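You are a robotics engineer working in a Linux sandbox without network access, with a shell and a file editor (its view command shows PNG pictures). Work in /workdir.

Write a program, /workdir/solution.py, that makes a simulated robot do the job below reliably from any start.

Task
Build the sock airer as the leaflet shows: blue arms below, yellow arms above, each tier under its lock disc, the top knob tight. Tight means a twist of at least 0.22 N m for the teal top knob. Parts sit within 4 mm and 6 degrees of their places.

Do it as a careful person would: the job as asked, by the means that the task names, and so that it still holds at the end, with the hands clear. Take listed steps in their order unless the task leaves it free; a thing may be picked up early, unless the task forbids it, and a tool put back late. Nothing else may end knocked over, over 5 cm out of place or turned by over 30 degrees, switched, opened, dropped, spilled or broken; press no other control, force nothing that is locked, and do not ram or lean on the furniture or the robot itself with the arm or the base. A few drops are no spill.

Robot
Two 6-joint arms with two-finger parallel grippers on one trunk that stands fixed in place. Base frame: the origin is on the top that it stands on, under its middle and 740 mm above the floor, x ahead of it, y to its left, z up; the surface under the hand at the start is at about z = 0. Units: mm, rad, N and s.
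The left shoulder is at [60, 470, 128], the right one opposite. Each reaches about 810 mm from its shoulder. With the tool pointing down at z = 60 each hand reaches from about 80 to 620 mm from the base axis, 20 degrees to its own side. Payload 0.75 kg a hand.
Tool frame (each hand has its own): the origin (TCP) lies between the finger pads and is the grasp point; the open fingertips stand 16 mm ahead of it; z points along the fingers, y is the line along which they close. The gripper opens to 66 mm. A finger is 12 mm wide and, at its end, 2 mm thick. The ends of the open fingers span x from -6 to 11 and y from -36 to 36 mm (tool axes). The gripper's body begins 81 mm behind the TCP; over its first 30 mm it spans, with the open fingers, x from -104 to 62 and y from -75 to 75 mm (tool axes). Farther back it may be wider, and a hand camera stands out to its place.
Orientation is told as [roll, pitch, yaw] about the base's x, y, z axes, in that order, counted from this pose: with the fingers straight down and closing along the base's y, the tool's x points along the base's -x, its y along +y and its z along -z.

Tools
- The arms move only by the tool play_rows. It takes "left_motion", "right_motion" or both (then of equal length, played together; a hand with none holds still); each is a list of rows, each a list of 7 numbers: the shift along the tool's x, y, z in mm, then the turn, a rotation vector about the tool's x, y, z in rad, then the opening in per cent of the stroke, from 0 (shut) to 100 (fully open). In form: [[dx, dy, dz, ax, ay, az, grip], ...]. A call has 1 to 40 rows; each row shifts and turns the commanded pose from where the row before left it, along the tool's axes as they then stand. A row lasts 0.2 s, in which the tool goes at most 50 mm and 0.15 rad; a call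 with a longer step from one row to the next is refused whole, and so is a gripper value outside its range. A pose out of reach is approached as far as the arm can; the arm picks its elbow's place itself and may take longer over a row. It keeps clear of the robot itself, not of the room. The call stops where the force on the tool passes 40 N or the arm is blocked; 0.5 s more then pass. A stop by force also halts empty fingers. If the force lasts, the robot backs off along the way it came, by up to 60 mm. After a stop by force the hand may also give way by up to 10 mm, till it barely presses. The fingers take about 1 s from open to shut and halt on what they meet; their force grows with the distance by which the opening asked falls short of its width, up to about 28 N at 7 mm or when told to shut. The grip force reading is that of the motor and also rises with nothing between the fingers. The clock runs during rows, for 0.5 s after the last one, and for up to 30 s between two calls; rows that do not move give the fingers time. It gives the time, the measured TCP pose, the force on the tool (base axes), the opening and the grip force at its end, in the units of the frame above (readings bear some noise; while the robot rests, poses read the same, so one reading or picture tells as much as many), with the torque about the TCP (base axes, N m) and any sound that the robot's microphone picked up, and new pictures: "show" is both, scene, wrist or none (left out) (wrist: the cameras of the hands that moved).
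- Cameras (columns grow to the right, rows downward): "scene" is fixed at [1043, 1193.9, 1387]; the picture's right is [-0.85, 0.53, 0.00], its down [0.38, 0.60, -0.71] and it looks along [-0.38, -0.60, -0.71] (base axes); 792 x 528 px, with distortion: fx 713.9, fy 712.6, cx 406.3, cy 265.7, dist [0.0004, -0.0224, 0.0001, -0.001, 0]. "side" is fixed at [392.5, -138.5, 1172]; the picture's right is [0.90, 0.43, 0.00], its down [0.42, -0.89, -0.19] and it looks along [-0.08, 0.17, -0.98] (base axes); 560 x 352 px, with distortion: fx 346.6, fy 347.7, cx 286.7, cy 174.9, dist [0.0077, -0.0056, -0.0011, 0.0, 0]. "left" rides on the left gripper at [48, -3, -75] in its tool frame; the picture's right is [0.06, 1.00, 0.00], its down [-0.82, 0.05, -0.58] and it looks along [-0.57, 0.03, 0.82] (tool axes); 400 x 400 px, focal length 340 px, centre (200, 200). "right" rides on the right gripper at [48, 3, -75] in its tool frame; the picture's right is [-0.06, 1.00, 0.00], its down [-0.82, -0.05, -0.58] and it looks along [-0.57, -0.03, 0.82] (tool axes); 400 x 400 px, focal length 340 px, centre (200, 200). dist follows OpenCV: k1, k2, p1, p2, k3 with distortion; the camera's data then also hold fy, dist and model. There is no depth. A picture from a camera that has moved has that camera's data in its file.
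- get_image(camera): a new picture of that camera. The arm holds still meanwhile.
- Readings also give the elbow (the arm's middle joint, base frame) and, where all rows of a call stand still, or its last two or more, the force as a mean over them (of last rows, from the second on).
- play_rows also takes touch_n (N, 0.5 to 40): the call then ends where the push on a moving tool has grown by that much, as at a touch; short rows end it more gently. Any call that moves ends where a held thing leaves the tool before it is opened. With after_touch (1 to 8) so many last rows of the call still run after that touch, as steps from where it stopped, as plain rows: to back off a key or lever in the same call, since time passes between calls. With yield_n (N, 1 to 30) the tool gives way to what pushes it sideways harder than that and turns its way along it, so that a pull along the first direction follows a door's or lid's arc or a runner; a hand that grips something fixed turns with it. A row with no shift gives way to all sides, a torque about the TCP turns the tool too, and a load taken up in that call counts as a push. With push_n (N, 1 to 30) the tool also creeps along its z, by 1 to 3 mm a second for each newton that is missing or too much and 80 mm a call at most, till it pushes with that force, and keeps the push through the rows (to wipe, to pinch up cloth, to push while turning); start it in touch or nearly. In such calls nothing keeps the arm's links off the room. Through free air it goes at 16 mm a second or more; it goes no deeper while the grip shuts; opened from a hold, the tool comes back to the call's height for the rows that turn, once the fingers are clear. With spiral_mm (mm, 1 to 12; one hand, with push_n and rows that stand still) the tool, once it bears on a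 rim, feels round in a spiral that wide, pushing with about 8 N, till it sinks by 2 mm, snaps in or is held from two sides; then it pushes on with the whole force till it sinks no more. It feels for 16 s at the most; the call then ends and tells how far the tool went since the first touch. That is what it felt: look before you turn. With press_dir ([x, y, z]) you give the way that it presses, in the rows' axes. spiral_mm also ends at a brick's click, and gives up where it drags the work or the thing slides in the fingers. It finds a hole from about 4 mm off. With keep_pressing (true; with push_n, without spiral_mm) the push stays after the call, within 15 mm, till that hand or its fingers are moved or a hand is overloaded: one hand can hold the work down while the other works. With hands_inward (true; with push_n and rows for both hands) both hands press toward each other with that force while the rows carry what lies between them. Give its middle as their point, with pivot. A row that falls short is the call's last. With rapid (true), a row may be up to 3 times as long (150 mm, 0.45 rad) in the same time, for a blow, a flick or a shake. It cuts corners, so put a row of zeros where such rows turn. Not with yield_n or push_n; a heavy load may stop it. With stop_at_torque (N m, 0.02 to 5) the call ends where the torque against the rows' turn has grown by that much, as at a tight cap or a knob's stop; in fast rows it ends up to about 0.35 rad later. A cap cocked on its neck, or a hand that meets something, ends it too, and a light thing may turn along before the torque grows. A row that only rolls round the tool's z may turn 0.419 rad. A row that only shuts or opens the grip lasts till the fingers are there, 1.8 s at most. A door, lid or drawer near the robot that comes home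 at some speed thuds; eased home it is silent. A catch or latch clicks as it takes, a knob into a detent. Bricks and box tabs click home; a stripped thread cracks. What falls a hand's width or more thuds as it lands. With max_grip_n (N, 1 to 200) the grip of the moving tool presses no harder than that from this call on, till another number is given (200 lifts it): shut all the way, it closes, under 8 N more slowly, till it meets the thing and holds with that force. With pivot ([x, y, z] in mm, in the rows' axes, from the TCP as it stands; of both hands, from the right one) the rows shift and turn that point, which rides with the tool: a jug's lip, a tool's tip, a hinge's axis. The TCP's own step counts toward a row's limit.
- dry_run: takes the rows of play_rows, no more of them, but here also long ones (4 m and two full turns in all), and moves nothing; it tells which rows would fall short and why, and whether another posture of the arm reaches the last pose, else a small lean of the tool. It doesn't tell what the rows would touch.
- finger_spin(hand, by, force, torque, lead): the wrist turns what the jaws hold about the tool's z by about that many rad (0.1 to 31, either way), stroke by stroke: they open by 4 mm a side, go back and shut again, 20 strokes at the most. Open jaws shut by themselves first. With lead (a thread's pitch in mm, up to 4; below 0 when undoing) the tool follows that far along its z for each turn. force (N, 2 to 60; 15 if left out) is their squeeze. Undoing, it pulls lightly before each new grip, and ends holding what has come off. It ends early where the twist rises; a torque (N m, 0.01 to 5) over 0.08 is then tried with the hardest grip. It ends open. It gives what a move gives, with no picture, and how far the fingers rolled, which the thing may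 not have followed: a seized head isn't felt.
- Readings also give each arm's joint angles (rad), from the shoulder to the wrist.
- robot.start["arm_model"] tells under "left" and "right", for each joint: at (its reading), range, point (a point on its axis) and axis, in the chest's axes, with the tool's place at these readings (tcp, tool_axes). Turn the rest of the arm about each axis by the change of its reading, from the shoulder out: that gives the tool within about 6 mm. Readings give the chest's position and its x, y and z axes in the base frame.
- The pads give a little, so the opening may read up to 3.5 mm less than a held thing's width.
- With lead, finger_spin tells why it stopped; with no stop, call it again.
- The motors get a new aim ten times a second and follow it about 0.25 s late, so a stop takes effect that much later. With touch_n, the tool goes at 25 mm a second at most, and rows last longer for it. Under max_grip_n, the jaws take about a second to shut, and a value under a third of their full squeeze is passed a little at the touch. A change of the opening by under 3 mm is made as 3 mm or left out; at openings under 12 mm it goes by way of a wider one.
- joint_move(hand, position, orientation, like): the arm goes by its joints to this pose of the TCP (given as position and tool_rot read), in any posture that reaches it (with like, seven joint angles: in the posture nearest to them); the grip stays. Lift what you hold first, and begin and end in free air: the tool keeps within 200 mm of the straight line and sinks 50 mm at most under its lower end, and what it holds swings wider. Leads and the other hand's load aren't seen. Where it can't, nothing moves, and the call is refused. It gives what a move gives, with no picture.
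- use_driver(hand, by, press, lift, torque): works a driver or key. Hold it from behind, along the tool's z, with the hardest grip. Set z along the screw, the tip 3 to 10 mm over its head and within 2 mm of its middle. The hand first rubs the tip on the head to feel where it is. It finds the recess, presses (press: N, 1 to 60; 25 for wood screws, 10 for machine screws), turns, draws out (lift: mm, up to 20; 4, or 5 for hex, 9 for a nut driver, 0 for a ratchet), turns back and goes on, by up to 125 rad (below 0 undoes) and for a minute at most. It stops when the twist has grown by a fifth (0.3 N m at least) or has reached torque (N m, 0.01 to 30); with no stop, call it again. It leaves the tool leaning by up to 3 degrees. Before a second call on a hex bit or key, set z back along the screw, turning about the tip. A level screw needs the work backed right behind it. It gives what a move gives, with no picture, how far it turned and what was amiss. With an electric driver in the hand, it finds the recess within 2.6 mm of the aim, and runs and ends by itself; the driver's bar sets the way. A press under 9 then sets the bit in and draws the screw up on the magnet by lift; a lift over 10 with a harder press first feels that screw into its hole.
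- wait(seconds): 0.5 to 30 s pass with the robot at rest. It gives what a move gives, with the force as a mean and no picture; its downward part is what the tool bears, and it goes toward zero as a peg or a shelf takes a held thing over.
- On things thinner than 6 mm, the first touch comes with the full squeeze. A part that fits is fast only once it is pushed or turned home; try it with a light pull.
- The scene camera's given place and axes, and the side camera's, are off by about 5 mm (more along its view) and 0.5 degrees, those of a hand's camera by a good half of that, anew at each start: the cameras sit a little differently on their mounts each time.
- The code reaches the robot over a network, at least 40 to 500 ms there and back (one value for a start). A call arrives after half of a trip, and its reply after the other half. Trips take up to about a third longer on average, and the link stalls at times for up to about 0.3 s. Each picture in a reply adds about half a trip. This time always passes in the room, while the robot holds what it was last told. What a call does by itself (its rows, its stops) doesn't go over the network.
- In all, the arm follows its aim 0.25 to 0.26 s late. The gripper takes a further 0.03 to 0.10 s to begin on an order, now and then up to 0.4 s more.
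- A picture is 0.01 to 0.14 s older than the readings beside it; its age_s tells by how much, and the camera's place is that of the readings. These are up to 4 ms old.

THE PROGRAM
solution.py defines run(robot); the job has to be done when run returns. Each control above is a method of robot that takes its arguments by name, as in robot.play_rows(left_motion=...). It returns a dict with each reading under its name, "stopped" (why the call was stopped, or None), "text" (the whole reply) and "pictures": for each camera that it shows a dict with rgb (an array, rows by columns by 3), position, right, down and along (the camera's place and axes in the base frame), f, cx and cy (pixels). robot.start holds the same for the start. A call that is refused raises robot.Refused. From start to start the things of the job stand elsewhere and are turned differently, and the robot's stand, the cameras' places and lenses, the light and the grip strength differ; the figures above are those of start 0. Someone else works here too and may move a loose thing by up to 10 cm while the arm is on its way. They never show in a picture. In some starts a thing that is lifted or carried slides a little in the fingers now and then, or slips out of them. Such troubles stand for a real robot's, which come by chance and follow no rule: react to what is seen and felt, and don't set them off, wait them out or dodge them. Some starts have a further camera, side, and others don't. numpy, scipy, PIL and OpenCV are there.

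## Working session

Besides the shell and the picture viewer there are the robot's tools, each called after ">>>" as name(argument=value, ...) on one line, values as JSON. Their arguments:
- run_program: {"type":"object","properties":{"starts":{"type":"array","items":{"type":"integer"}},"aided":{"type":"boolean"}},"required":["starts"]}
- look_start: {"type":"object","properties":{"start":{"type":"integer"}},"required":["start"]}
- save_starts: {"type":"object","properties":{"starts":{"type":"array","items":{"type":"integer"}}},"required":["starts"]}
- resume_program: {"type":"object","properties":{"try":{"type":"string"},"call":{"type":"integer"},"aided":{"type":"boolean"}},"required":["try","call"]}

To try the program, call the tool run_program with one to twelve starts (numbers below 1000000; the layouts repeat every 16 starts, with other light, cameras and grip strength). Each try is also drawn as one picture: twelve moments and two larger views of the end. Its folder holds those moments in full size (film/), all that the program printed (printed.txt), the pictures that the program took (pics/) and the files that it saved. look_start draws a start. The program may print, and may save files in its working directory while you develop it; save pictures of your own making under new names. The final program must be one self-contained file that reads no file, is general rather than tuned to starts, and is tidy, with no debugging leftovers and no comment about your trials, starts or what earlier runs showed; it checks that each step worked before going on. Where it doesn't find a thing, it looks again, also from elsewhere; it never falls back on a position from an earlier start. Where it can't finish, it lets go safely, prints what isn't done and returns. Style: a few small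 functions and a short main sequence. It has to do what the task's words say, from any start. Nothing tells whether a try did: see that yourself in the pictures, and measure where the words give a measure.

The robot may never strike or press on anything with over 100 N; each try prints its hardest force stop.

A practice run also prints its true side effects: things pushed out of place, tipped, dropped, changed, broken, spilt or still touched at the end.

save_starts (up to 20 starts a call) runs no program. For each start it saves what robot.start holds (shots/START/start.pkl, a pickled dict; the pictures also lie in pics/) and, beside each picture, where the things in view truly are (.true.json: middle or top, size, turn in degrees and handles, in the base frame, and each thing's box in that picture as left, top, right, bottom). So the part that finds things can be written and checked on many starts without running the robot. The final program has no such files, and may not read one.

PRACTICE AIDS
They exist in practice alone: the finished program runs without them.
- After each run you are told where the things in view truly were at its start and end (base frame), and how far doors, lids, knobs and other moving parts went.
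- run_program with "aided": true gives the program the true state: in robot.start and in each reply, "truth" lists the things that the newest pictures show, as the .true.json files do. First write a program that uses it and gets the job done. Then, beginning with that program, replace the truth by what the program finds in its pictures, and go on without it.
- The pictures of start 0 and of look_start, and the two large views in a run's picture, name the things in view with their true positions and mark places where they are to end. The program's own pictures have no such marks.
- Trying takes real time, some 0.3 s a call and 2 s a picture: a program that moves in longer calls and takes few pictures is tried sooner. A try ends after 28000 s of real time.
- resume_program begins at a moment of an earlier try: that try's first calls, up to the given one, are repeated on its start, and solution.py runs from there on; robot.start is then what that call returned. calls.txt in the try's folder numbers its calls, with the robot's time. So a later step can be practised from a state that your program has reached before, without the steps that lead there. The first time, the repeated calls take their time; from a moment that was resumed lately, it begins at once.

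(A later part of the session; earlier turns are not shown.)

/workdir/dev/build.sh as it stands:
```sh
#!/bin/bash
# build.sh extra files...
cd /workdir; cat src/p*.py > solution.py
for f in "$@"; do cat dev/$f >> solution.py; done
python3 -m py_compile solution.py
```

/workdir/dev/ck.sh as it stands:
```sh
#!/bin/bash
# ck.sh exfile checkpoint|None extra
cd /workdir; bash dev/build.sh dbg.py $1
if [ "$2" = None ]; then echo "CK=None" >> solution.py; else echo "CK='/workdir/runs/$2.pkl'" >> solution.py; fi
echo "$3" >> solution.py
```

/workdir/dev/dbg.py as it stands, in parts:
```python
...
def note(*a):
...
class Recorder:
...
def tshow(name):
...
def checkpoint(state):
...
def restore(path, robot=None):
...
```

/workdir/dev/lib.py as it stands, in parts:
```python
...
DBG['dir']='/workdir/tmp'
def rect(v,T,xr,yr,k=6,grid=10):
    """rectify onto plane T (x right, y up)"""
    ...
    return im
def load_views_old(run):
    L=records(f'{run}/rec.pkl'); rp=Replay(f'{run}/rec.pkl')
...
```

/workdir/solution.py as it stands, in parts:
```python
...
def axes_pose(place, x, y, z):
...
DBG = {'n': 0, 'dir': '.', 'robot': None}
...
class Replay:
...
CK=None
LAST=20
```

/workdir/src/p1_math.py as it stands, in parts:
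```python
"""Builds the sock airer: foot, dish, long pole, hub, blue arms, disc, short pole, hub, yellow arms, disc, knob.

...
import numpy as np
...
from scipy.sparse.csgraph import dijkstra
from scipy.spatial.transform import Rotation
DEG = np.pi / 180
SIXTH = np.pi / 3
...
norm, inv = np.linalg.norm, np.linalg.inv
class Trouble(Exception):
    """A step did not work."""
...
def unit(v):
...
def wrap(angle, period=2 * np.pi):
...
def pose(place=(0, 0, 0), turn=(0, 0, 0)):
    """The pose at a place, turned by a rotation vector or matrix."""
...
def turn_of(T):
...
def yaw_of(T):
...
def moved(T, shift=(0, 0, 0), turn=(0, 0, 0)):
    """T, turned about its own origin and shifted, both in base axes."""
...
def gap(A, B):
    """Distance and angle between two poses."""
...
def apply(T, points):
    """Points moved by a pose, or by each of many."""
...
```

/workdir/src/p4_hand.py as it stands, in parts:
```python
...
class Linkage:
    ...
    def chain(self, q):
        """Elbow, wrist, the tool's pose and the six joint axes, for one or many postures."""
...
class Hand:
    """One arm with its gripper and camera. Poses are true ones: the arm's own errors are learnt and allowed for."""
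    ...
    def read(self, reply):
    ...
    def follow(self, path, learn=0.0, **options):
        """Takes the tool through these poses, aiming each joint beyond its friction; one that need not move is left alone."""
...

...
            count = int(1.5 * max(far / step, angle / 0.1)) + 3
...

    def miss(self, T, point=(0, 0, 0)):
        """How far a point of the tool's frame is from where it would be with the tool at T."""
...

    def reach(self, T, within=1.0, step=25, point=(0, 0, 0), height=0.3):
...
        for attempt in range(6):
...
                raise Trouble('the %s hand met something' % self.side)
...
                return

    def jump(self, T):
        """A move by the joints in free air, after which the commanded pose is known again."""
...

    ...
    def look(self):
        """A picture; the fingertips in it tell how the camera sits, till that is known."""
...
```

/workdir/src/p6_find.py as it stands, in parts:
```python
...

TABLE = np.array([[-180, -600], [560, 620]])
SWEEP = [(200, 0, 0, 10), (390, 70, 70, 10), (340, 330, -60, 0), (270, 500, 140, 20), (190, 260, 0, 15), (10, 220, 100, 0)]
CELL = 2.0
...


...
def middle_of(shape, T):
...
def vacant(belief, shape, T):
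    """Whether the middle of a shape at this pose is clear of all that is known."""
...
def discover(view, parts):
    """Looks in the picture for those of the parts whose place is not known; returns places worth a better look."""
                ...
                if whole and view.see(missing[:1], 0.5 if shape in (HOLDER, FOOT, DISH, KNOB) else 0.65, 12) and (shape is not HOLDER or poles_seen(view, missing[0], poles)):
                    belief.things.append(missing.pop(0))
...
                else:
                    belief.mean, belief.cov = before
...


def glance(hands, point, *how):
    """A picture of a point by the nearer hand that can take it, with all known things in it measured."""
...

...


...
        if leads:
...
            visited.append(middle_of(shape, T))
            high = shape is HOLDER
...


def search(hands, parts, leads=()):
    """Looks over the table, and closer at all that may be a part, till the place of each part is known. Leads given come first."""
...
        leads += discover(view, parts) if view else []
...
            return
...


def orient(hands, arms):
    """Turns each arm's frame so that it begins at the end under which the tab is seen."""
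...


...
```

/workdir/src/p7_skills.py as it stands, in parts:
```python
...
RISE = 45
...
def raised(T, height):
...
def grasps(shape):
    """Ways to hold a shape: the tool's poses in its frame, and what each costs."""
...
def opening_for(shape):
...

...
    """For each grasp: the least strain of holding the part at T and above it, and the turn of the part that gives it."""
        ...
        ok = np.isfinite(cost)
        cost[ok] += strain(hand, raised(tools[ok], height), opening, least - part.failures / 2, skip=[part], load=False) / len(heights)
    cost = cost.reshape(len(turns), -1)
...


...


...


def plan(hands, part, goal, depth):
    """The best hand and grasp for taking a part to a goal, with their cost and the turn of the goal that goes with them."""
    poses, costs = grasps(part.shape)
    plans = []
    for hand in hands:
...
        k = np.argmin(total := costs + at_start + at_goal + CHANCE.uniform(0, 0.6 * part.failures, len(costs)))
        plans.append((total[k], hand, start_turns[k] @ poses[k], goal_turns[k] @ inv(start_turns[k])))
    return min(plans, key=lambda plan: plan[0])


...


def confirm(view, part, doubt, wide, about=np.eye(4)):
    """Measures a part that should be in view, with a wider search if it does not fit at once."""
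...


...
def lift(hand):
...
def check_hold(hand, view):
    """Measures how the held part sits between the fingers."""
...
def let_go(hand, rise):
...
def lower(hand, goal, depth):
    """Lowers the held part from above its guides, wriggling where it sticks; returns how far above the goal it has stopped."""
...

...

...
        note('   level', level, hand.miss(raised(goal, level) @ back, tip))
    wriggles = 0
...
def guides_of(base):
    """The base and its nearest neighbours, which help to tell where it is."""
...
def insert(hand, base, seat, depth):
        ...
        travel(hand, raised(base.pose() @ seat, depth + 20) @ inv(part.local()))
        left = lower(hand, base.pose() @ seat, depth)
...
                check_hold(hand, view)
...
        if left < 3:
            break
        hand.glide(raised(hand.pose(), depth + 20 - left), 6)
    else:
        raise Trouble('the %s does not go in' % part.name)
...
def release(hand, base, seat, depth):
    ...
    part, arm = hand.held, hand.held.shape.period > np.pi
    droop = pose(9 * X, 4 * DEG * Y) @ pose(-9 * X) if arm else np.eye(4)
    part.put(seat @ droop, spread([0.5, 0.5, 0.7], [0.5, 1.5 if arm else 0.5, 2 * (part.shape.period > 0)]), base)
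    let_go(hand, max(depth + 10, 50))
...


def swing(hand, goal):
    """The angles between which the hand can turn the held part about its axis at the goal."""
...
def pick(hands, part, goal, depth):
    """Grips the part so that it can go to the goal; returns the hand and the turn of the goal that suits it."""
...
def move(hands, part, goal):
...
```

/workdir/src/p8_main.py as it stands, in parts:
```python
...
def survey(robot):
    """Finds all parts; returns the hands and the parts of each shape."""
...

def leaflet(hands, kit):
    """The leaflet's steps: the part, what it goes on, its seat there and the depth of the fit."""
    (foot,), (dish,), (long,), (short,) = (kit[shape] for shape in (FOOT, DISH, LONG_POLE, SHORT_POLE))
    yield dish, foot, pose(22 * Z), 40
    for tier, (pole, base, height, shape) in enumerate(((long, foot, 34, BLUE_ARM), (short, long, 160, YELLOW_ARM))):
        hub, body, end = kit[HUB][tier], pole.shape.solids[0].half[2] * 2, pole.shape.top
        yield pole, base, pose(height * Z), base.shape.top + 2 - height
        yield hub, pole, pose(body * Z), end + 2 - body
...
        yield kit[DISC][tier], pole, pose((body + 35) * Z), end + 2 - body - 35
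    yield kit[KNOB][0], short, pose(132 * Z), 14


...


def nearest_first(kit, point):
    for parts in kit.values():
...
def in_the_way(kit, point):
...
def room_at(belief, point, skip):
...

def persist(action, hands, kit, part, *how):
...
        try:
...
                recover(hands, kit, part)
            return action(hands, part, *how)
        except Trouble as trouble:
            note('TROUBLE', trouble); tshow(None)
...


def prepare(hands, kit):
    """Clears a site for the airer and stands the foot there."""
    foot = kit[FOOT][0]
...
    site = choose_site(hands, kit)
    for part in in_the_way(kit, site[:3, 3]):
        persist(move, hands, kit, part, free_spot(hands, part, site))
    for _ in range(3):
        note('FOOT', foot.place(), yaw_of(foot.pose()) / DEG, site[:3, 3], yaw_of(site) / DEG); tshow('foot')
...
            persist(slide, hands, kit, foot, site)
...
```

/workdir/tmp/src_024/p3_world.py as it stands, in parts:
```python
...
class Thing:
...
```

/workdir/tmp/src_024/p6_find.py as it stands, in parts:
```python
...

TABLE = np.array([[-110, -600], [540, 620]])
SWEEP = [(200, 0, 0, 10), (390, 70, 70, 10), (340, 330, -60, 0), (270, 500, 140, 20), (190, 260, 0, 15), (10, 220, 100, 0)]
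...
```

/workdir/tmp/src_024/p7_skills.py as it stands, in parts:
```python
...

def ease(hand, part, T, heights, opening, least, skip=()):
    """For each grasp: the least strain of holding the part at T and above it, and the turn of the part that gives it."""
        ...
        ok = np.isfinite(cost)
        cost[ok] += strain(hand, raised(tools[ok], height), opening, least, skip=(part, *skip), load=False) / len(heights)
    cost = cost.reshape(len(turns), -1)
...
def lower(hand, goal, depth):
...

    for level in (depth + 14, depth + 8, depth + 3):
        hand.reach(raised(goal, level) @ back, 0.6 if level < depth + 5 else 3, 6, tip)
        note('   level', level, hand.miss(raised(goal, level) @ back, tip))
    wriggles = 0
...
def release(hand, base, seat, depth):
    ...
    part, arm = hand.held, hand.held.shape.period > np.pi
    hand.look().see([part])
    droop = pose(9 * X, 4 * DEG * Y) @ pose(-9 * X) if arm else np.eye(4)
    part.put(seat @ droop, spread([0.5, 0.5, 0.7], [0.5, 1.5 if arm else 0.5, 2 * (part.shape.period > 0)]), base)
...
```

View /workdir/tmp/a.png

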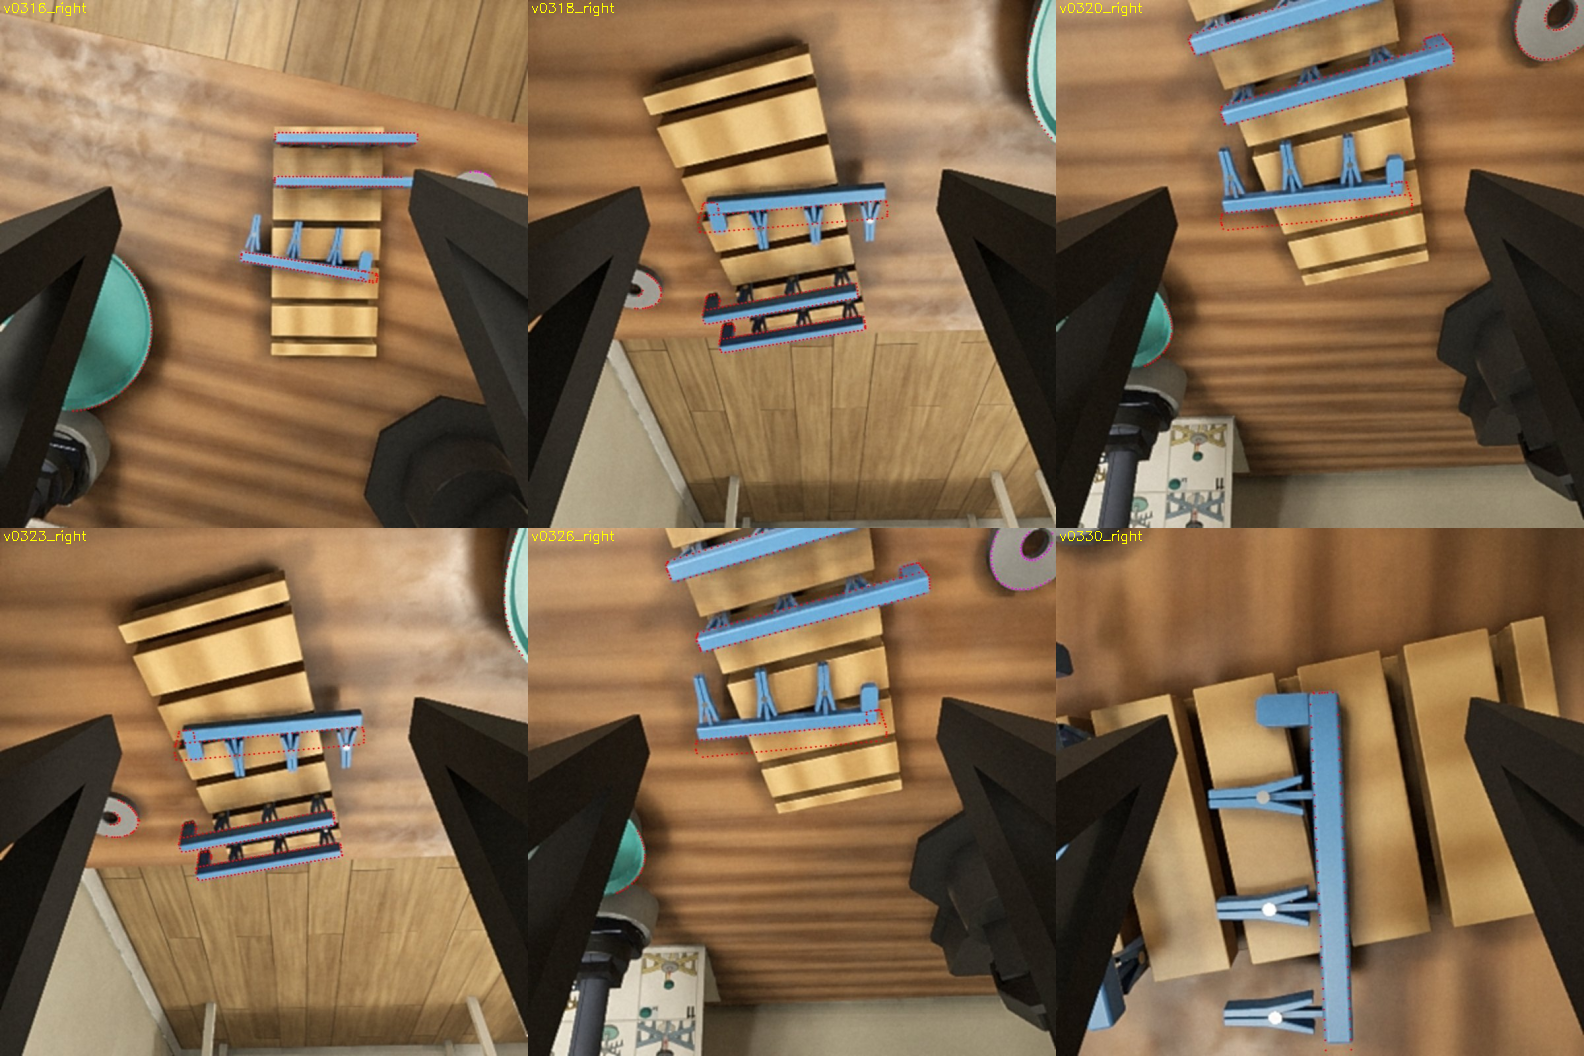

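```bash
cd /workdir; cp -r src tmp/src_024; python3 - <<'E'
import re
def sub(f,a,b):
    s=open(f).read(); assert s.count(a)==1,(f,a,s.count(a)); open(f,'w').write(s.replace(a,b))
def between(f,a,b,new):
    s=open(f).read(); i=s.index(a); j=s.index(b,i) if b else len(s); open(f,'w').write(s[:i]+new+s[j:])
sub('src/p1_math.py','from scipy.sparse','from scipy.optimize import linear_sum_assignment\nfrom scipy.sparse')
F='src/p6_find.py'
sub(F,'[[-110, -600], [540, 620]]','[[-180, -600], [560, 620]]')
sub(F,"""                    belief.things.append(missing.pop(0))
""","""                    belief.things.append(missing.pop(0))
                    leads += [(0.4, shape, T @ pose(side * RACK_PITCH * Y)) for side in (1, -1) if shape.period > np.pi]
""")
sub(F,'CELL = 2.0\n','CELL = 2.0\nRACK_PITCH = 44\n')
between(F,'def search(','def orient(','''def sweep(hands, lap):
    """Pictures of the whole table; each lap takes them from other sides."""
    for hand, side in zip(hands, (1, -1)):
        for x, y, turn, slant in SWEEP:
            point = np.array([x, side * y, 0.0])
            yield glance([hand], point, 380, slant * DEG, np.arctan2(*(point - hand.links.shoulder)[1::-1]) + side * turn * DEG + 2 * lap)


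def follow_up(hands, parts, leads, visited, count):
    """Pictures of the places that are most likely to hold one of the parts that are missing."""
    belief = hands[0].belief
    for _ in range(count):
        leads[:] = [(score, shape, T) for score, shape, T in leads
                    if any(part.shape is shape and part not in belief.things for part in parts) and vacant(belief, shape, T)]
        if leads:
            visits = [sum(norm(middle_of(shape, T) - point) < 30 for point in visited) for _, shape, T in leads]
            k = np.argmax([lead[0] - 0.3 * n for lead, n in zip(leads, visits)])
            _, shape, T = leads.pop(k) if visits[k] else leads[k]
            visited.append(middle_of(shape, T))
            high = shape is HOLDER
            yield glance(hands, visited[-1] + 70 * high * Z, 330, 20 * DEG * (high or visits[k] > 0), CHANCE.uniform(0, 7) if visits[k] else None)


def search(hands, parts, leads=()):
    """Looks over the table, and closer at all that may be a part, till the place of each part is known. Leads given come first."""
    leads, visited = list(leads), []
    laps = [views for lap in range(3) for views in (sweep(hands, lap), follow_up(hands, parts, leads, visited, 20))]
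    for view in itertools.chain(follow_up(hands, parts, leads, visited, 4), *laps):
        leads += discover(view, parts) if view else []
        missing = [part.name for part in parts if part not in hands[0].belief.things]
        if not missing:
            return
    raise Trouble('cannot find the ' + ', '.join(missing))


''')
F='src/p4_hand.py'
between(F,'    def glide(','    def miss(','''    def glide(self, T, step=25, learn=0.0, via=None):
        """Goes straight to a pose, or by way of another, slowing down towards the end."""
        stops, path = [self.pose()] + [via] * (via is not None) + [T], []
        for start, end in zip(stops, stops[1:]):
            far, angle = gap(start, end)
            count = int(1.5 * max(far / step, angle / 0.1)) + 3
            path += [between(start, end, share) for share in np.sin(np.linspace(0, np.pi / 2, count + 1)[1:])]
        return self.follow(path, learn)

''')
between(F,'    def reach(','    def jump(','''    def reach(self, T, within=1.0, step=25, point=(0, 0, 0), height=0.3):
        """Goes to a pose in free air, and comes down to it anew until the point is there; its height counts for less."""
        run_up = moved(T, 8 * Z + 2.5 * unit(np.cross(T[:3, 3] - self.links.shoulder, Z)))
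        for attempt in range(6):
            if self.glide(T, step, 0.4 if attempt == 0 else 0.6, run_up if attempt else None) not in (None, 'out of reach'):
                raise Trouble('the %s hand met something' % self.side)
            note('      reach', attempt, within, self.miss(T, point))
            if norm(self.miss(T, point) * [1, 1, height]) < within + 0.12 * attempt and gap(self.pose(), T)[1] < DEG:
                return

''')
F='src/p7_skills.py'
sub(F,"""    for level in (depth + 14, depth + 8, depth + 3):
        hand.reach(raised(goal, level) @ back, 0.6 if level < depth + 5 else 3, 6, tip)
""","""    for level, within in ((depth + 15, 4), (depth + 9, 4), (depth + 3.5, 0.7)):
        hand.reach(raised(goal, level) @ back, within, 6, tip, 0.2)
""")
sub(F,"strain(hand, raised(tools[ok], height), opening, least, skip=(part, *skip), load=False)","strain(hand, raised(tools[ok], height), opening, least - part.failures / 2, skip=[part], load=False)")
sub(F,"def ease(hand, part, T, heights, opening, least, skip=()):","def ease(hand, part, T, heights, opening, least):")
between(F,'def plan(','def confirm(','''def taking(hand, part):
    return ease(hand, part, part.pose(), (5, RISE), opening_for(part.shape), 3)


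def placing(hand, part, goal, depth):
    return ease(hand, part, goal, (5, depth + 20), min(66, part.shape.width + 8), 2)


def plan(hands, part, goal, depth):
    """The best hand and grasp for taking a part to a goal, with their cost and the turn of the goal that goes with them."""
    poses, costs = grasps(part.shape)
    plans = []
    for hand in hands:
        (at_start, start_turns), (at_goal, goal_turns) = taking(hand, part), placing(hand, part, goal, depth)
        k = np.argmin(total := costs + at_start + at_goal + CHANCE.uniform(0, 0.6 * part.failures, len(costs)))
        plans.append((total[k], hand, start_turns[k] @ poses[k], goal_turns[k] @ inv(start_turns[k])))
    return min(plans, key=lambda plan: plan[0])


def best_arm(hands, arms, goals):
    """The arm for the first goal, such that the other arms can still go to the other goals."""
    at_start = np.array([[taking(hand, arm)[0] for hand in hands] for arm in arms])
    at_goal = np.array([[placing(hand, arms[0], goal, 20)[0] for hand in hands] for goal in goals])
    table = (at_goal[:, None] + at_start + grasps(arms[0].shape)[1]).min((2, 3)).clip(0, 50)
    table[0] += 0.02 * np.arange(len(arms))
    return arms[linear_sum_assignment(table)[1][0]]


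''')
sub(F,"""        left = lower(hand, base.pose() @ seat, depth)
        if left < 3:
            break
        hand.glide(raised(hand.pose(), depth + 20 - left), 6)
""","""        left = lower(hand, base.pose() @ seat, depth)
        if left < 3 and part.shape is not KNOB:
            view = hand.look()
            if not view.see([part], 0.45):
                check_hold(hand, view)
            left = (part.place() - apply(base.pose(), seat[:3, 3]))[2] - 0.5
        if left < 3:
            break
        hand.glide(raised(hand.pose(), depth + 20 - left), 6)
""")
between(F,"    hand.look().see([part])\n    droop","def swing(",'''    droop = pose(9 * X, 4 * DEG * Y) @ pose(-9 * X) if arm else np.eye(4)
    part.put(seat @ droop, spread([0.5, 0.5, 0.7], [0.5, 1.5 if arm else 0.5, 2 * (part.shape.period > 0)]), base)
    let_go(hand, max(depth + 10, 50))
    seen = hand.look().see([part] + guides_of(base))
    d = inv(seat @ droop) @ part.local(); note('RESULT', part.name, d[:3, 3], turn_of(d) / DEG)
    if part not in seen or gap(part.local(), seat)[0] > 4:
        raise Trouble('the %s has not stayed on its seat' % part.name)


''')
F='src/p8_main.py'
between(F,'def leaflet(','def nearest_first(','''def leaflet(hands, kit):
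    """The leaflet's steps: the part, what it goes on, its seat there and the depth of the fit."""
    (foot,), (dish,), (long,), (short,) = (kit[shape] for shape in (FOOT, DISH, LONG_POLE, SHORT_POLE))
    yield dish, foot, pose(22 * Z), 40
    for tier, (pole, base, height, shape) in enumerate(((long, foot, 34, BLUE_ARM), (short, long, 160, YELLOW_ARM))):
        hub, body, end = kit[HUB][tier], pole.shape.solids[0].half[2] * 2, pole.shape.top
        yield pole, base, pose(height * Z), base.shape.top + 2 - height
        yield hub, pole, pose(body * Z), end + 2 - body
        while arms := [arm for arm in kit[shape] if arm.parent is not hub]:
            slots = free_slots(hands, hub, kit[shape])
            yield best_arm(hands, arms, [hub.pose() @ slot for slot in slots]), hub, slots[0], 20
        yield kit[DISC][tier], pole, pose((body + 35) * Z), end + 2 - body - 35
    yield kit[KNOB][0], short, pose(132 * Z), 14


def free_slots(hands, hub, arms):
    """The hub's empty slots; those farthest from the hand that brings the arms come first."""
    slots = [pose(turn=k * SIXTH * Z) @ pose((18.85, 0, 24)) for k in range(6)]
    slots = [slot for slot in slots if not any(arm.parent is hub and gap(arm.local(), slot)[0] < 9 for arm in arms)]
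    shoulder = min((hand.links.shoulder for hand in hands), key=lambda shoulder: sum(norm(shoulder - arm.place()) for arm in arms))
    return sorted(slots, key=lambda slot: -norm(apply(hub.pose(), slot[:3, 3]) - shoulder))


''')
between(F,'def persist(',None,'''def persist(action, hands, kit, part, *how):
    """Does something with a part; if that fails, finds the part anew and tries again."""
    for part.failures in range(6):
        try:
            if part.failures:
                recover(hands, kit, part)
            return action(hands, part, *how)
        except Trouble as trouble:
            note('TROUBLE', trouble); tshow(None)
            print('Trouble:', trouble)
    raise Trouble('gave up on the ' + part.name)


def prepare(hands, kit):
    """Clears a site for the airer and stands the foot there."""
    foot = kit[FOOT][0]
    persist(inspect, hands, kit, foot)
    site = choose_site(hands, kit)
    for part in in_the_way(kit, site[:3, 3]):
        persist(move, hands, kit, part, free_spot(hands, part, site))
    for _ in range(3):
        note('FOOT', foot.place(), yaw_of(foot.pose()) / DEG, site[:3, 3], yaw_of(site) / DEG); tshow('foot')
        if norm(foot.place() - site[:3, 3]) > 9 or abs(wrap(yaw_of(foot.pose()) - yaw_of(site), SIXTH)) > 5 * DEG:
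            persist(slide, hands, kit, foot, site)
            persist(inspect, hands, kit, foot)
''')
E
cat > dev/ex12.py <<'E'

def run(robot):
    robot=Recorder(robot); t0=time.process_time()
    try:
        if CK: hands,kit,done=restore(CK,robot)
        else: hands,kit=survey(robot); done=-1; checkpoint((hands,kit,done))
        if done<0 and LAST>=0:
            prepare(hands,kit); done=0; checkpoint((hands,kit,done)); tshow('foot')
        for s in leaflet(hands,kit):
            if done>=LAST: break
            if s[0].parent is s[1]: continue
            persist(mount,hands,kit,*s); done+=1; checkpoint((hands,kit,done))
        for h in hands: park(h)
        note('DONE')
    except Trouble as e: print(e); note('FAILED',e)
    note('cpu',time.process_time()-t0)
E
cat > tmp/t4.py <<'E'
exec(open('/workdir/dev/lib.py').read())
open('tmp/notes.txt','w')
for r in sys.argv[1:]:
    f=sorted(glob.glob(f'runs/{r}/ck*'))[0]; hands,kit,done=restore(f); t=time.time(); note(r); s=choose_site(hands,kit); note('->',s[:2,3],time.time()-t)
E
python3 tmp/t4.py 024_start3; cut -c1-140 tmp/notes.txt
```

```text
[0] 024_start3
[0] site [217.19   1.95] 3 [ 1.2  0.1  0.   1.   1.   1.   0.6  0.6  1.   0.4  1.7  1.7  2.7 12.   0.9  1. ] 27.053919438364492
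[0] site [175. -40.] 30 [ 0.9  0.1  0.1  0.8  0.7  0.8  0.6  0.6  0.8  0.5  2.   2.  12.  12.  12.   1.2] 47.23594819910854
[0] site [175. -10.] 30 [0.9 0.1 0.  0.9 0.8 0.7 0.6 0.6 0.9 0.4 1.8 1.7 2.6 1.9 2.  1.5] 17.571679120125378
[0] site [175.  20.] 30 [1.2 0.1 0.  1.  1.  1.  0.7 0.6 0.9 0.3 1.7 1.3 1.8 1.4 1.6 1.4] 16.149481930564367
[0] site [175.  50.] 30 [1.2 0.1 0.  1.3 1.1 1.4 0.8 0.9 1.  0.2 1.3 1.2 1.4 2.3 0.9 1.4] 16.49318788103868
[0] site [175.  80.] 30 [1.2 0.1 0.  1.7 1.4 2.  1.3 1.5 1.1 0.2 1.2 1.5 1.3 2.3 0.8 1.4] 19.1298374227462
[0] site [205. -40.] 30 [ 0.9  0.1  0.1  0.8  0.8  0.7  0.7  0.7  0.7  0.7  1.9  2.2 12.  12.   1.2  1.1] 36.44560155368382
[0] site [205. -10.] 30 [ 1.2  0.1  0.1  0.9  0.9  0.7  0.6  0.6  0.8  0.6  1.6  1.7 12.  12.   0.9  0.9] 35.79535910748865
[0] site [205.  20.] 30 [1.2 0.1 0.  1.1 1.1 1.1 0.7 0.6 0.8 0.3 1.5 1.3 2.2 1.9 1.6 1. ] 16.63785907650439
[0] site [205.  50.] 30 [1.2 0.1 0.  1.3 1.2 1.5 1.  0.7 0.9 0.2 1.4 1.2 1.5 1.6 1.6 0.9] 16.227846214517047
[0] site [205.  80.] 30 [1.2 0.2 0.  1.6 1.5 2.6 1.9 0.8 0.9 0.2 1.8 1.2 1.5 1.3 1.6 0.9] 19.2332041219218
[0] -> [175.  20.] 43.139647006988525
```

```bash
cd /workdir; cat >> dev/dbg.py <<'E'
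SLIP = {}; _luck = {'rng': None, 'left': None}
_play = Hand.play
def play(h, aims, **o):
    """development only: lets the held part go after a random carried distance"""
    if not h.held or h.opening > 0 or not SLIP: _luck['left'] = None; return _play(h, aims, **o)
    if _luck['rng'] is None: _luck['rng'] = np.random.default_rng(int(abs(h.belief.things[0].place()[0]) * 1000) + SLIP.get('seed', 0))
    if _luck['left'] is None: _luck['left'] = _luck['rng'].uniform(*SLIP.get('range', (30, 260))) if _luck['rng'].random() < SLIP.get(h.held.name, 0) * (h.held.failures < SLIP.get('again', 1)) else 1e9
    last = h.aim
    for k, a in enumerate(aims):
        _luck['left'] -= norm(a[:3, 3] - last[:3, 3]); last = a
        if _luck['left'] < 0:
            rows = h.rows(aims[:k + 1])[-38:] if k < 30 else None
            if rows is None: _luck['left'] = 1; break
            rows[-1][6] = min(100, (h.width + 14) / .66); rows += [[0.] * 6 + [rows[-1][6]]] * 2
            h.robot.play_rows(**{h.side + '_motion': rows})
            h.read(h.robot.play_rows(**{h.side + '_motion': [[0.] * 6 + [min(100, (h.width + 14) / .66) if h.width > 20 else 0.]] * 2})); h.aim_known = False
            note('EVENT slipped', h.held.name, h.pose()[:3, 3]); _luck['left'] = 1e9
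            return 'the held thing left the tool'
    return _play(h, aims, **o)
Hand.play = play
E
cat > dev/ex16.py <<'E'

def run(robot):
    robot=Recorder(robot)
    hands,kit=survey(robot); checkpoint((hands,kit,-1)); B=hands[0].belief
    site=pose((190,30,0)); nearest_first(kit,site[:3,3])
    for shape in (BLUE_ARM,YELLOW_ARM):
        arm=kit[shape][0]; side=np.sign(arm.place()[1])
        spots=[pose((x,y*side,44),a*Z) for x in range(60,420,30) for y in range(80,480,30) for a in (0,np.pi/2)]
        spots=[s for s in spots if min(room_at(B,apply(s,(d,0,0)),[arm]) for d in (0,60,130))>50][:400:7]
        spot=min(spots,key=lambda s:plan(hands,arm,s,20)[0]); note('SPOT',spot[:3,3],yaw_of(spot))
        try: move(hands,arm,spot)
        except Trouble as e: note('TROUBLE',e)
        tshow(arm.name)
        for h in (1,-1): glance(hands,middle_of(shape,arm.pose())-20*Z,230,60*DEG,yaw_of(arm.pose())+h*np.pi/2)
    SLIP.update({'blue arm':1,'yellow arm':1,'long pole':1,'short pole':1})
    for part in kit[LONG_POLE]+kit[SHORT_POLE]+kit[BLUE_ARM][1:5]+kit[YELLOW_ARM][1:5]:
        goal=pose((190,30+20*np.sign(part.place()[1]),{BLUE_ARM:173,YELLOW_ARM:305,LONG_POLE:60,SHORT_POLE:194}[part.shape]),np.sign(part.place()[1])*1.5*Z)
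        hand=None
        try:
            hand,turn=pick(hands,part,goal,20); lift(hand); travel(hand,raised(goal@turn,40)@inv(part.local())); hand.glide(raised(hand.pose(),100))
        except Trouble as e: note('TROUBLE',e)
        if hand is None: continue
        part.put(part.pose(),0); let_go(hand,50); B.things.remove(part); checkpoint((hands,kit,part)); p=part.place()*[1,1,0]+20*Z
        for slant,h in ((0,None),(30*DEG,0),(30*DEG,2.1)): glance(hands,p,380,slant,h)
        tshow(part.name)
E
bash dev/ck.sh ex16.py None LAST=20
```

```text
(no output)
```

>>> run_program(starts=[18,25], aided=true)

```text
start 18: the program ran to its end; ended at 740 s after 314 calls; force stops 0; side effects: none; picture: runs/025_start18/film.png
truly, at the start (base frame, mm): airer foot middle [176.0, 24.0, 31.0], turned 177.0 degrees; teal drip dish middle [81.0, -254.0, 15.0], turned 86.0 degrees; long airer pole middle [79.0, 231.0, 111.0], turned 106.0 degrees; white hub middle [452.0, -123.0, 12.0], turned -20.0 degrees; long blue arm middle [467.0, -346.0, 33.0], turned 82.0 degrees; long blue arm middle [424.0, -340.0, 33.0], turned 82.0 degrees; long blue arm middle [380.0, -335.0, 33.0], turned 82.0 degrees; long blue arm middle [337.0, -329.0, 33.0], turned 82.0 degrees; long blue arm middle [293.0, -323.0, 33.0], turned 82.0 degrees; long blue arm middle [249.0, -317.0, 33.0], turned 82.0 degrees; grey lock disc middle [264.0, -171.0, 5.0], turned 141.0 degrees; short airer pole middle [59.0, 298.0, 88.0], turned 106.0 degrees; white hub middle [490.0, 13.0, 12.0], turned 8.0 degrees; short yellow arm middle [437.0, 361.0, 33.0], turned 117.0 degrees; short yellow arm middle [398.0, 341.0, 33.0], turned 117.0 degrees; short yellow arm middle [358.0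, 321.0, 33.0], turned 117.0 degrees
truly, at the end (base frame, mm): airer foot middle [176.0, 24.0, 31.0], turned 177.0 degrees; teal drip dish middle [81.0, -254.0, 15.0], turned 86.0 degrees; long airer pole middle [24.0, 64.0, 13.0], turned -147.0 degrees; white hub middle [454.0, -121.0, 12.0], turned -20.0 degrees; long blue arm middle [470.0, -345.0, 33.0], turned 83.0 degrees; long blue arm middle [419.0, -345.0, 38.0], turned 75.0 degrees; long blue arm middle [407.0, -295.0, 29.0], turned 84.0 degrees; long blue arm middle [420.0, -179.0, 17.0], turned 9.0 degrees; long blue arm middle [286.0, -300.0, 29.0], turned 90.0 degrees; long blue arm middle [308.0, -467.0, 27.0], turned 1.0 degrees; grey lock disc middle [264.0, -171.0, 5.0], turned 141.0 degrees; short airer pole middle [76.0, 272.0, 88.0], turned 113.0 degrees; white hub middle [490.0, 13.0, 12.0], turned 8.0 degrees; short yellow arm middle [437.0, 361.0, 33.0], turned 117.0 degrees; short yellow arm middle [378.0, 181.0, 16.0], turned -129.0 degrees; short yellow arm middle [426.0, 144.0, 10.0], turned -74.0 degrees

start 25: the program ran to its end; ended at 802 s after 320 calls; force stops 0; side effects: none; picture: runs/025_start25/film.png
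truly, at the start (base frame, mm): airer foot middle [185.0, 2.0, 31.0], turned 96.0 degrees; teal drip dish middle [19.0, -232.0, 15.0], turned -5.0 degrees; long airer pole middle [-82.0, 112.0, 111.0], turned 79.0 degrees; white hub middle [276.0, -175.0, 12.0], turned 141.0 degrees; long blue arm middle [395.0, -323.0, 33.0], turned 93.0 degrees; long blue arm middle [351.0, -325.0, 33.0], turned 93.0 degrees; long blue arm middle [307.0, -327.0, 33.0], turned 93.0 degrees; long blue arm middle [263.0, -329.0, 33.0], turned 93.0 degrees; long blue arm middle [219.0, -331.0, 33.0], turned 93.0 degrees; long blue arm middle [175.0, -333.0, 33.0], turned 93.0 degrees; grey lock disc middle [340.0, 35.0, 5.0], turned 0.0 degrees; short airer pole middle [-69.0, 181.0, 88.0], turned 79.0 degrees; white hub middle [360.0, -55.0, 12.0], turned 1.0 degrees; short yellow arm middle [347.0, 299.0, 33.0], turned 92.0 degrees; short yellow arm middle [303.0, 297.0, 33.0], turned 92.0 degrees; short yellow arm middle [259.0, 296.0, 33.0], turned 92.0 degrees
truly, at the end (base frame, mm): airer foot middle [185.0, 2.0, 31.0], turned 96.0 degrees; teal drip dish middle [19.0, -232.0, 15.0], turned -5.0 degrees; long airer pole middle [17.0, 194.0, 95.0], turned 124.0 degrees; white hub middle [276.0, -175.0, 12.0], turned 141.0 degrees; long blue arm middle [394.0, -323.0, 33.0], turned 93.0 degrees; long blue arm middle [350.0, -320.0, 33.0], turned 93.0 degrees; long blue arm middle [309.0, -219.0, 29.0], turned 59.0 degrees; long blue arm middle [262.0, -317.0, 33.0], turned 93.0 degrees; long blue arm middle [310.0, -469.0, 27.0], turned 0.0 degrees; long blue arm middle [84.0, -145.0, 14.0], turned 146.0 degrees; grey lock disc middle [340.0, 35.0, 5.0], turned 1.0 degrees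; short airer pole middle [33.0, 78.0, 72.0], turned 107.0 degrees; white hub middle [360.0, -55.0, 12.0], turned 1.0 degrees; short yellow arm middle [346.0, 299.0, 33.0], turned 92.0 degrees; short yellow arm middle [273.0, 48.0, 25.0], turned -97.0 degrees; short yellow arm middle [305.0, 56.0, 11.0], turned -8.0 degrees
```

```bash
cd /workdir; for s in 18 25; do grep -E "EVENT|SPOT|TROUBLE|CHECKP|set down" runs/025_start$s/notes.txt | cut -c1-130 | grep -v "met something\|CHECKP"; done; grep -m2 truth runs/025_start18/notes.txt | cut -c1-500; python3 - <<'E'
import pickle
f=open('/workdir/runs/025_start18/rec.pkl','rb'); r=pickle.load(f)[2]; print(r['truth'][4])
E
```

```text
[48] SPOT [ 240. -470.   44.] 0.0
[64] set down right t 210.5 [ 261.11 -470.23   58.94] err [ 0.65 -0.23  0.35] [-0.07 -0.2   0.11] F [-0.8 -1.2 13.3] T [ 0.06  0.0
[73] SPOT [330. 440.  44.] 1.5707963267948966
[88] set down left t 268.0 [330.37 463.1   58.02] err [ 0.38 -0.46 -0.03] [-0.24 -0.19 -0.2 ] F [-0.1  0.3  7.5] T [ 0.13  0.08 -0
[106] EVENT slipped long pole [ 86.55 207.53 253.29]
[127] EVENT slipped short pole [ 97.9  250.65 231.43]
[149] EVENT slipped blue arm [ 309.12 -322.92  145.7 ]
[172] EVENT slipped blue arm [ 300.15 -186.76  180.86]
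[195] EVENT slipped blue arm [ 375.43 -320.53  120.06]
[217] EVENT slipped blue arm [ 420.99 -389.77  110.46]
[239] EVENT slipped yellow arm [298.48 217.11 149.62]
[261] EVENT slipped yellow arm [334.77 232.99 149.98]
[283] EVENT slipped yellow arm [370.01 224.32 165.25]
[305] EVENT slipped yellow arm [390.76 207.57 187.54]
[50] SPOT [ 240. -470.   44.] 0.0
[66] set down right t 232.0 [ 260.41 -469.97   59.59] err [0.49 0.02 0.62] [-0.19 -0.47  0.27] F [-2.2  0.1 15.4] T [ 0.08 -0.09  
[75] SPOT [390. 470.  44.] 1.5707963267948966
[92] set down left t 294.7 [389.82 491.36  58.11] err [-0.04 -0.08 -0.47] [ 0.05 -0.25  0.18] F [-1.3  0.2  8.2] T [ 0.02  0.22 -0
[113] EVENT slipped long pole [ 23.13 174.08 298.85]
[134] EVENT slipped short pole [ 60.    69.91 288.1 ]
[157] EVENT slipped blue arm [ 206.62 -206.6   160.32]
[178] EVENT slipped blue arm [ 261.33 -373.21  109.6 ]
[179] TROUBLE lost hold of the blue arm
[202] EVENT slipped blue arm [ 288.6  -242.18  119.81]
[224] EVENT slipped blue arm [ 342.81 -359.32  114.78]
[246] EVENT slipped yellow arm [234.09 154.77 237.1 ]
[268] EVENT slipped yellow arm [164.88 143.8  251.61]
[289] EVENT slipped yellow arm [265.02 157.75 235.23]
[311] EVENT slipped yellow arm [297.08 170.46 215.02]
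[67]    truth [('long blue', [467.0, -346.0, 33.0], 82.0, 0), ('long blue', [424.0, -340.0, 33.0], 82.0, 0), ('long blue', [380.0, -335.0, 33.0], 82.0, 0), ('long blue', [337.0, -329.0, 33.0], 82.0, 0), ('long blue', [293.0, -323.0, 33.0], 82.0, 0), ('long blue', [308.0, -467.0, 27.0], 1.0, 0)]
[91]    truth [('short yel', [437.0, 361.0, 33.0], 117.0, 0), ('short yel', [398.0, 341.0, 33.0], 117.0, 0), ('short yel', [359.0, 321.0, 33.0], 117.0, 0)]
{'name': 'long blue arm', 'centre': [467.0, -346.0, 33.0], 'size': [144.0, 10.0, 54.0], 'yaw': 82.0, 'tilt': 0, 'foot_top_z': [6.0, 60.0]}
```

```bash
cd /workdir; ls runs/025_start18/v*.jpg | sed 's/.*\///' | tr '\n' ' ' | cut -c300-; python3 - <<'E'
import glob,cv2,numpy as np,pickle
def recs(p):
    L=[]
    with open(p,'rb') as f:
        while True:
            try: L.append(pickle.load(f))
            except EOFError: return [x for x in L if not isinstance(x[2],str)]
ims=[]
for s in (18,25):
    L=recs(f'/workdir/runs/025_start{s}/rec.pkl')
    for ck in sorted(glob.glob(f'/workdir/runs/025_start{s}/ck*'))[1:]:
        n=int(ck[-8:-4]); k=[i for i in range(n,min(n+9,len(L))) if L[i][0]=='get_image'][0]
        im=L[k][2]['pictures'][L[k][1]['camera']]['rgb'][...,::-1].copy(); im=cv2.resize(im[20:330,45:355],(310,310)); cv2.putText(im,f'{s}:{k}',(3,14),0,0.5,(0,255,255),1); ims.append(im)
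cv2.imwrite('/workdir/tmp/a.png',np.vstack([np.hstack(ims[i:i+5]) for i in range(0,20,5)]))
E
```

```text
53_right.jpg v0058_right.jpg v0067_right.jpg v0069_right.jpg v0073_right.jpg v0076_left.jpg v0078_left.jpg v0083_left.jpg v0091_left.jpg v0093_left.jpg v0095_left.jpg v0097_left.jpg v0099_left.jpg v0104_left.jpg v0110_left.jpg v0112_left.jpg v0114_left.jpg v0118_left.jpg v0120_left.jpg v0125_left.jpg v0131_left.jpg v0134_left.jpg v0136_left.jpg v0140_right.jpg v0142_right.jpg v0147_right.jpg v0153_right.jpg v0155_right.jpg v0158_right.jpg v0162_right.jpg v0164_right.jpg v0169_right.jpg v0176_right.jpg v0179_right.jpg v0182_right.jpg v0186_right.jpg v0188_right.jpg v0193_right.jpg v0199_right.jpg v0201_right.jpg v0204_right.jpg v0208_right.jpg v0210_right.jpg v0215_right.jpg v0221_right.jpg v0223_right.jpg v0226_right.jpg v0230_left.jpg v0232_left.jpg v0237_left.jpg v0243_left.jpg v0246_left.jpg v0248_left.jpg v0252_left.jpg v0254_left.jpg v0259_left.jpg v0265_left.jpg v0268_left.jpg v0270_left.jpg v0274_left.jpg v0276_left.jpg v0281_left.jpg v0287_left.jpg v0290_left.jpg v0292_left.jpg v0296_left.jpg v0298_left.jpg v0303_left.jpg v0309_left.jpg v0312_left.jpg v0314_left.jpg 
```

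View /workdir/tmp/a.png

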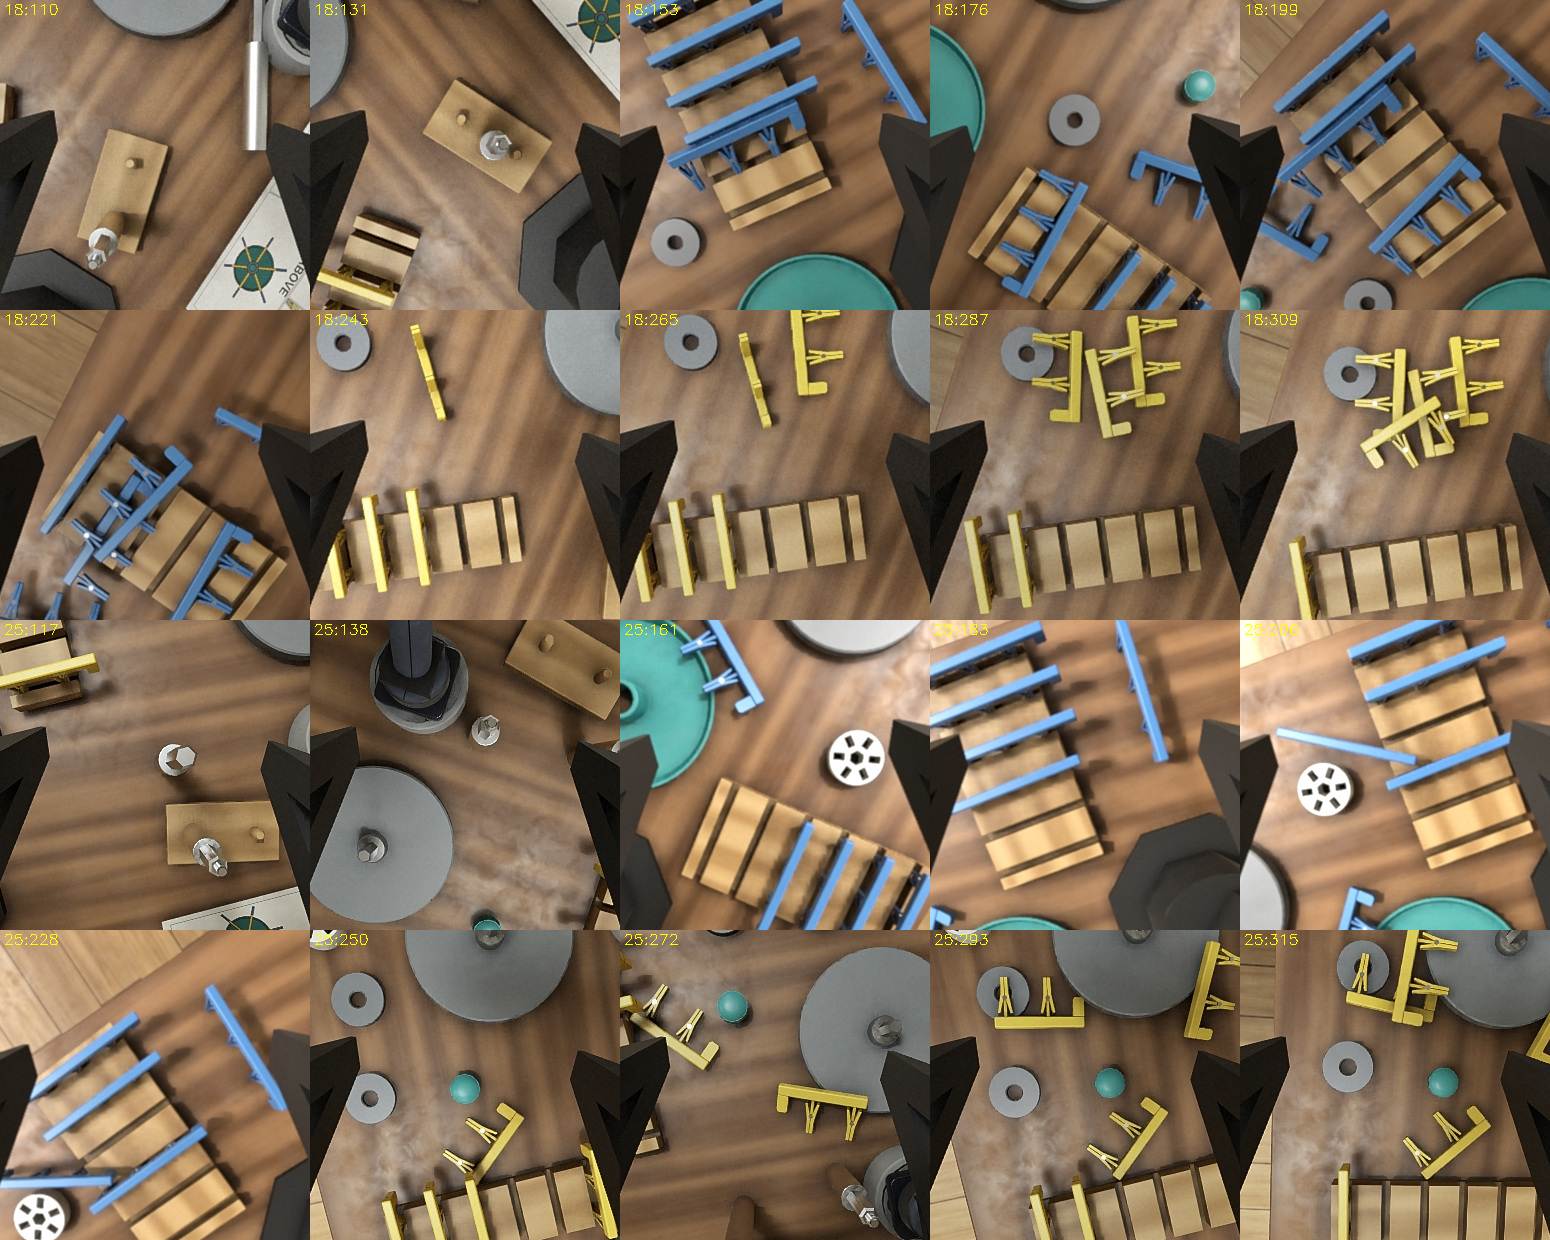

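```bash
cd /workdir; cat > tmp/t7.py <<'E'
src=open('/workdir/runs/025_start18/solution.py').read(); exec(compile(src,'s','exec')); DBG['dir']='/workdir/tmp'
lib=open('/workdir/dev/lib.py').read(); exec(lib[lib.index('def rect'):lib.index('def load_views_old')])
ims=[]; _g=glance
def glance(hands,point,*how):
    v=_g(hands,point,*how)
    if how and how[0]==230:
        arm=min((t for t in hands[0].belief.things if t.shape.period>np.pi),key=lambda t:norm(middle_of(t.shape,t.pose())-point))
        s=np.sign(apply(inv(arm.pose()),v.camera.place())[1]); print(arm.name,arm.score,s)
        ims.append(rect(v,arm.pose()@axes_pose((0,3.5*s,0),X,Z,-Y),(-12,145),(-52,16),5))
        if len(ims)==4: cv2.imwrite('/workdir/tmp/a.png',np.vstack([np.hstack(ims[:2]),np.hstack(ims[2:])])); raise SystemExit
    return v
run(Replay('/workdir/runs/025_start18/rec.pkl'))
E
time python3 tmp/t7.py
```

```text
blue arm (np.float64(0.9323738080862296), 90) 1.0
blue arm (np.float64(0.9210946175098065), 88) -1.0
yellow arm (np.float64(0.8114999308425316), 114) 1.0
yellow arm (np.float64(0.8620603274989133), 114) -1.0
real	0m38.086s
user	0m57.253s
sys	0m0.691s
```

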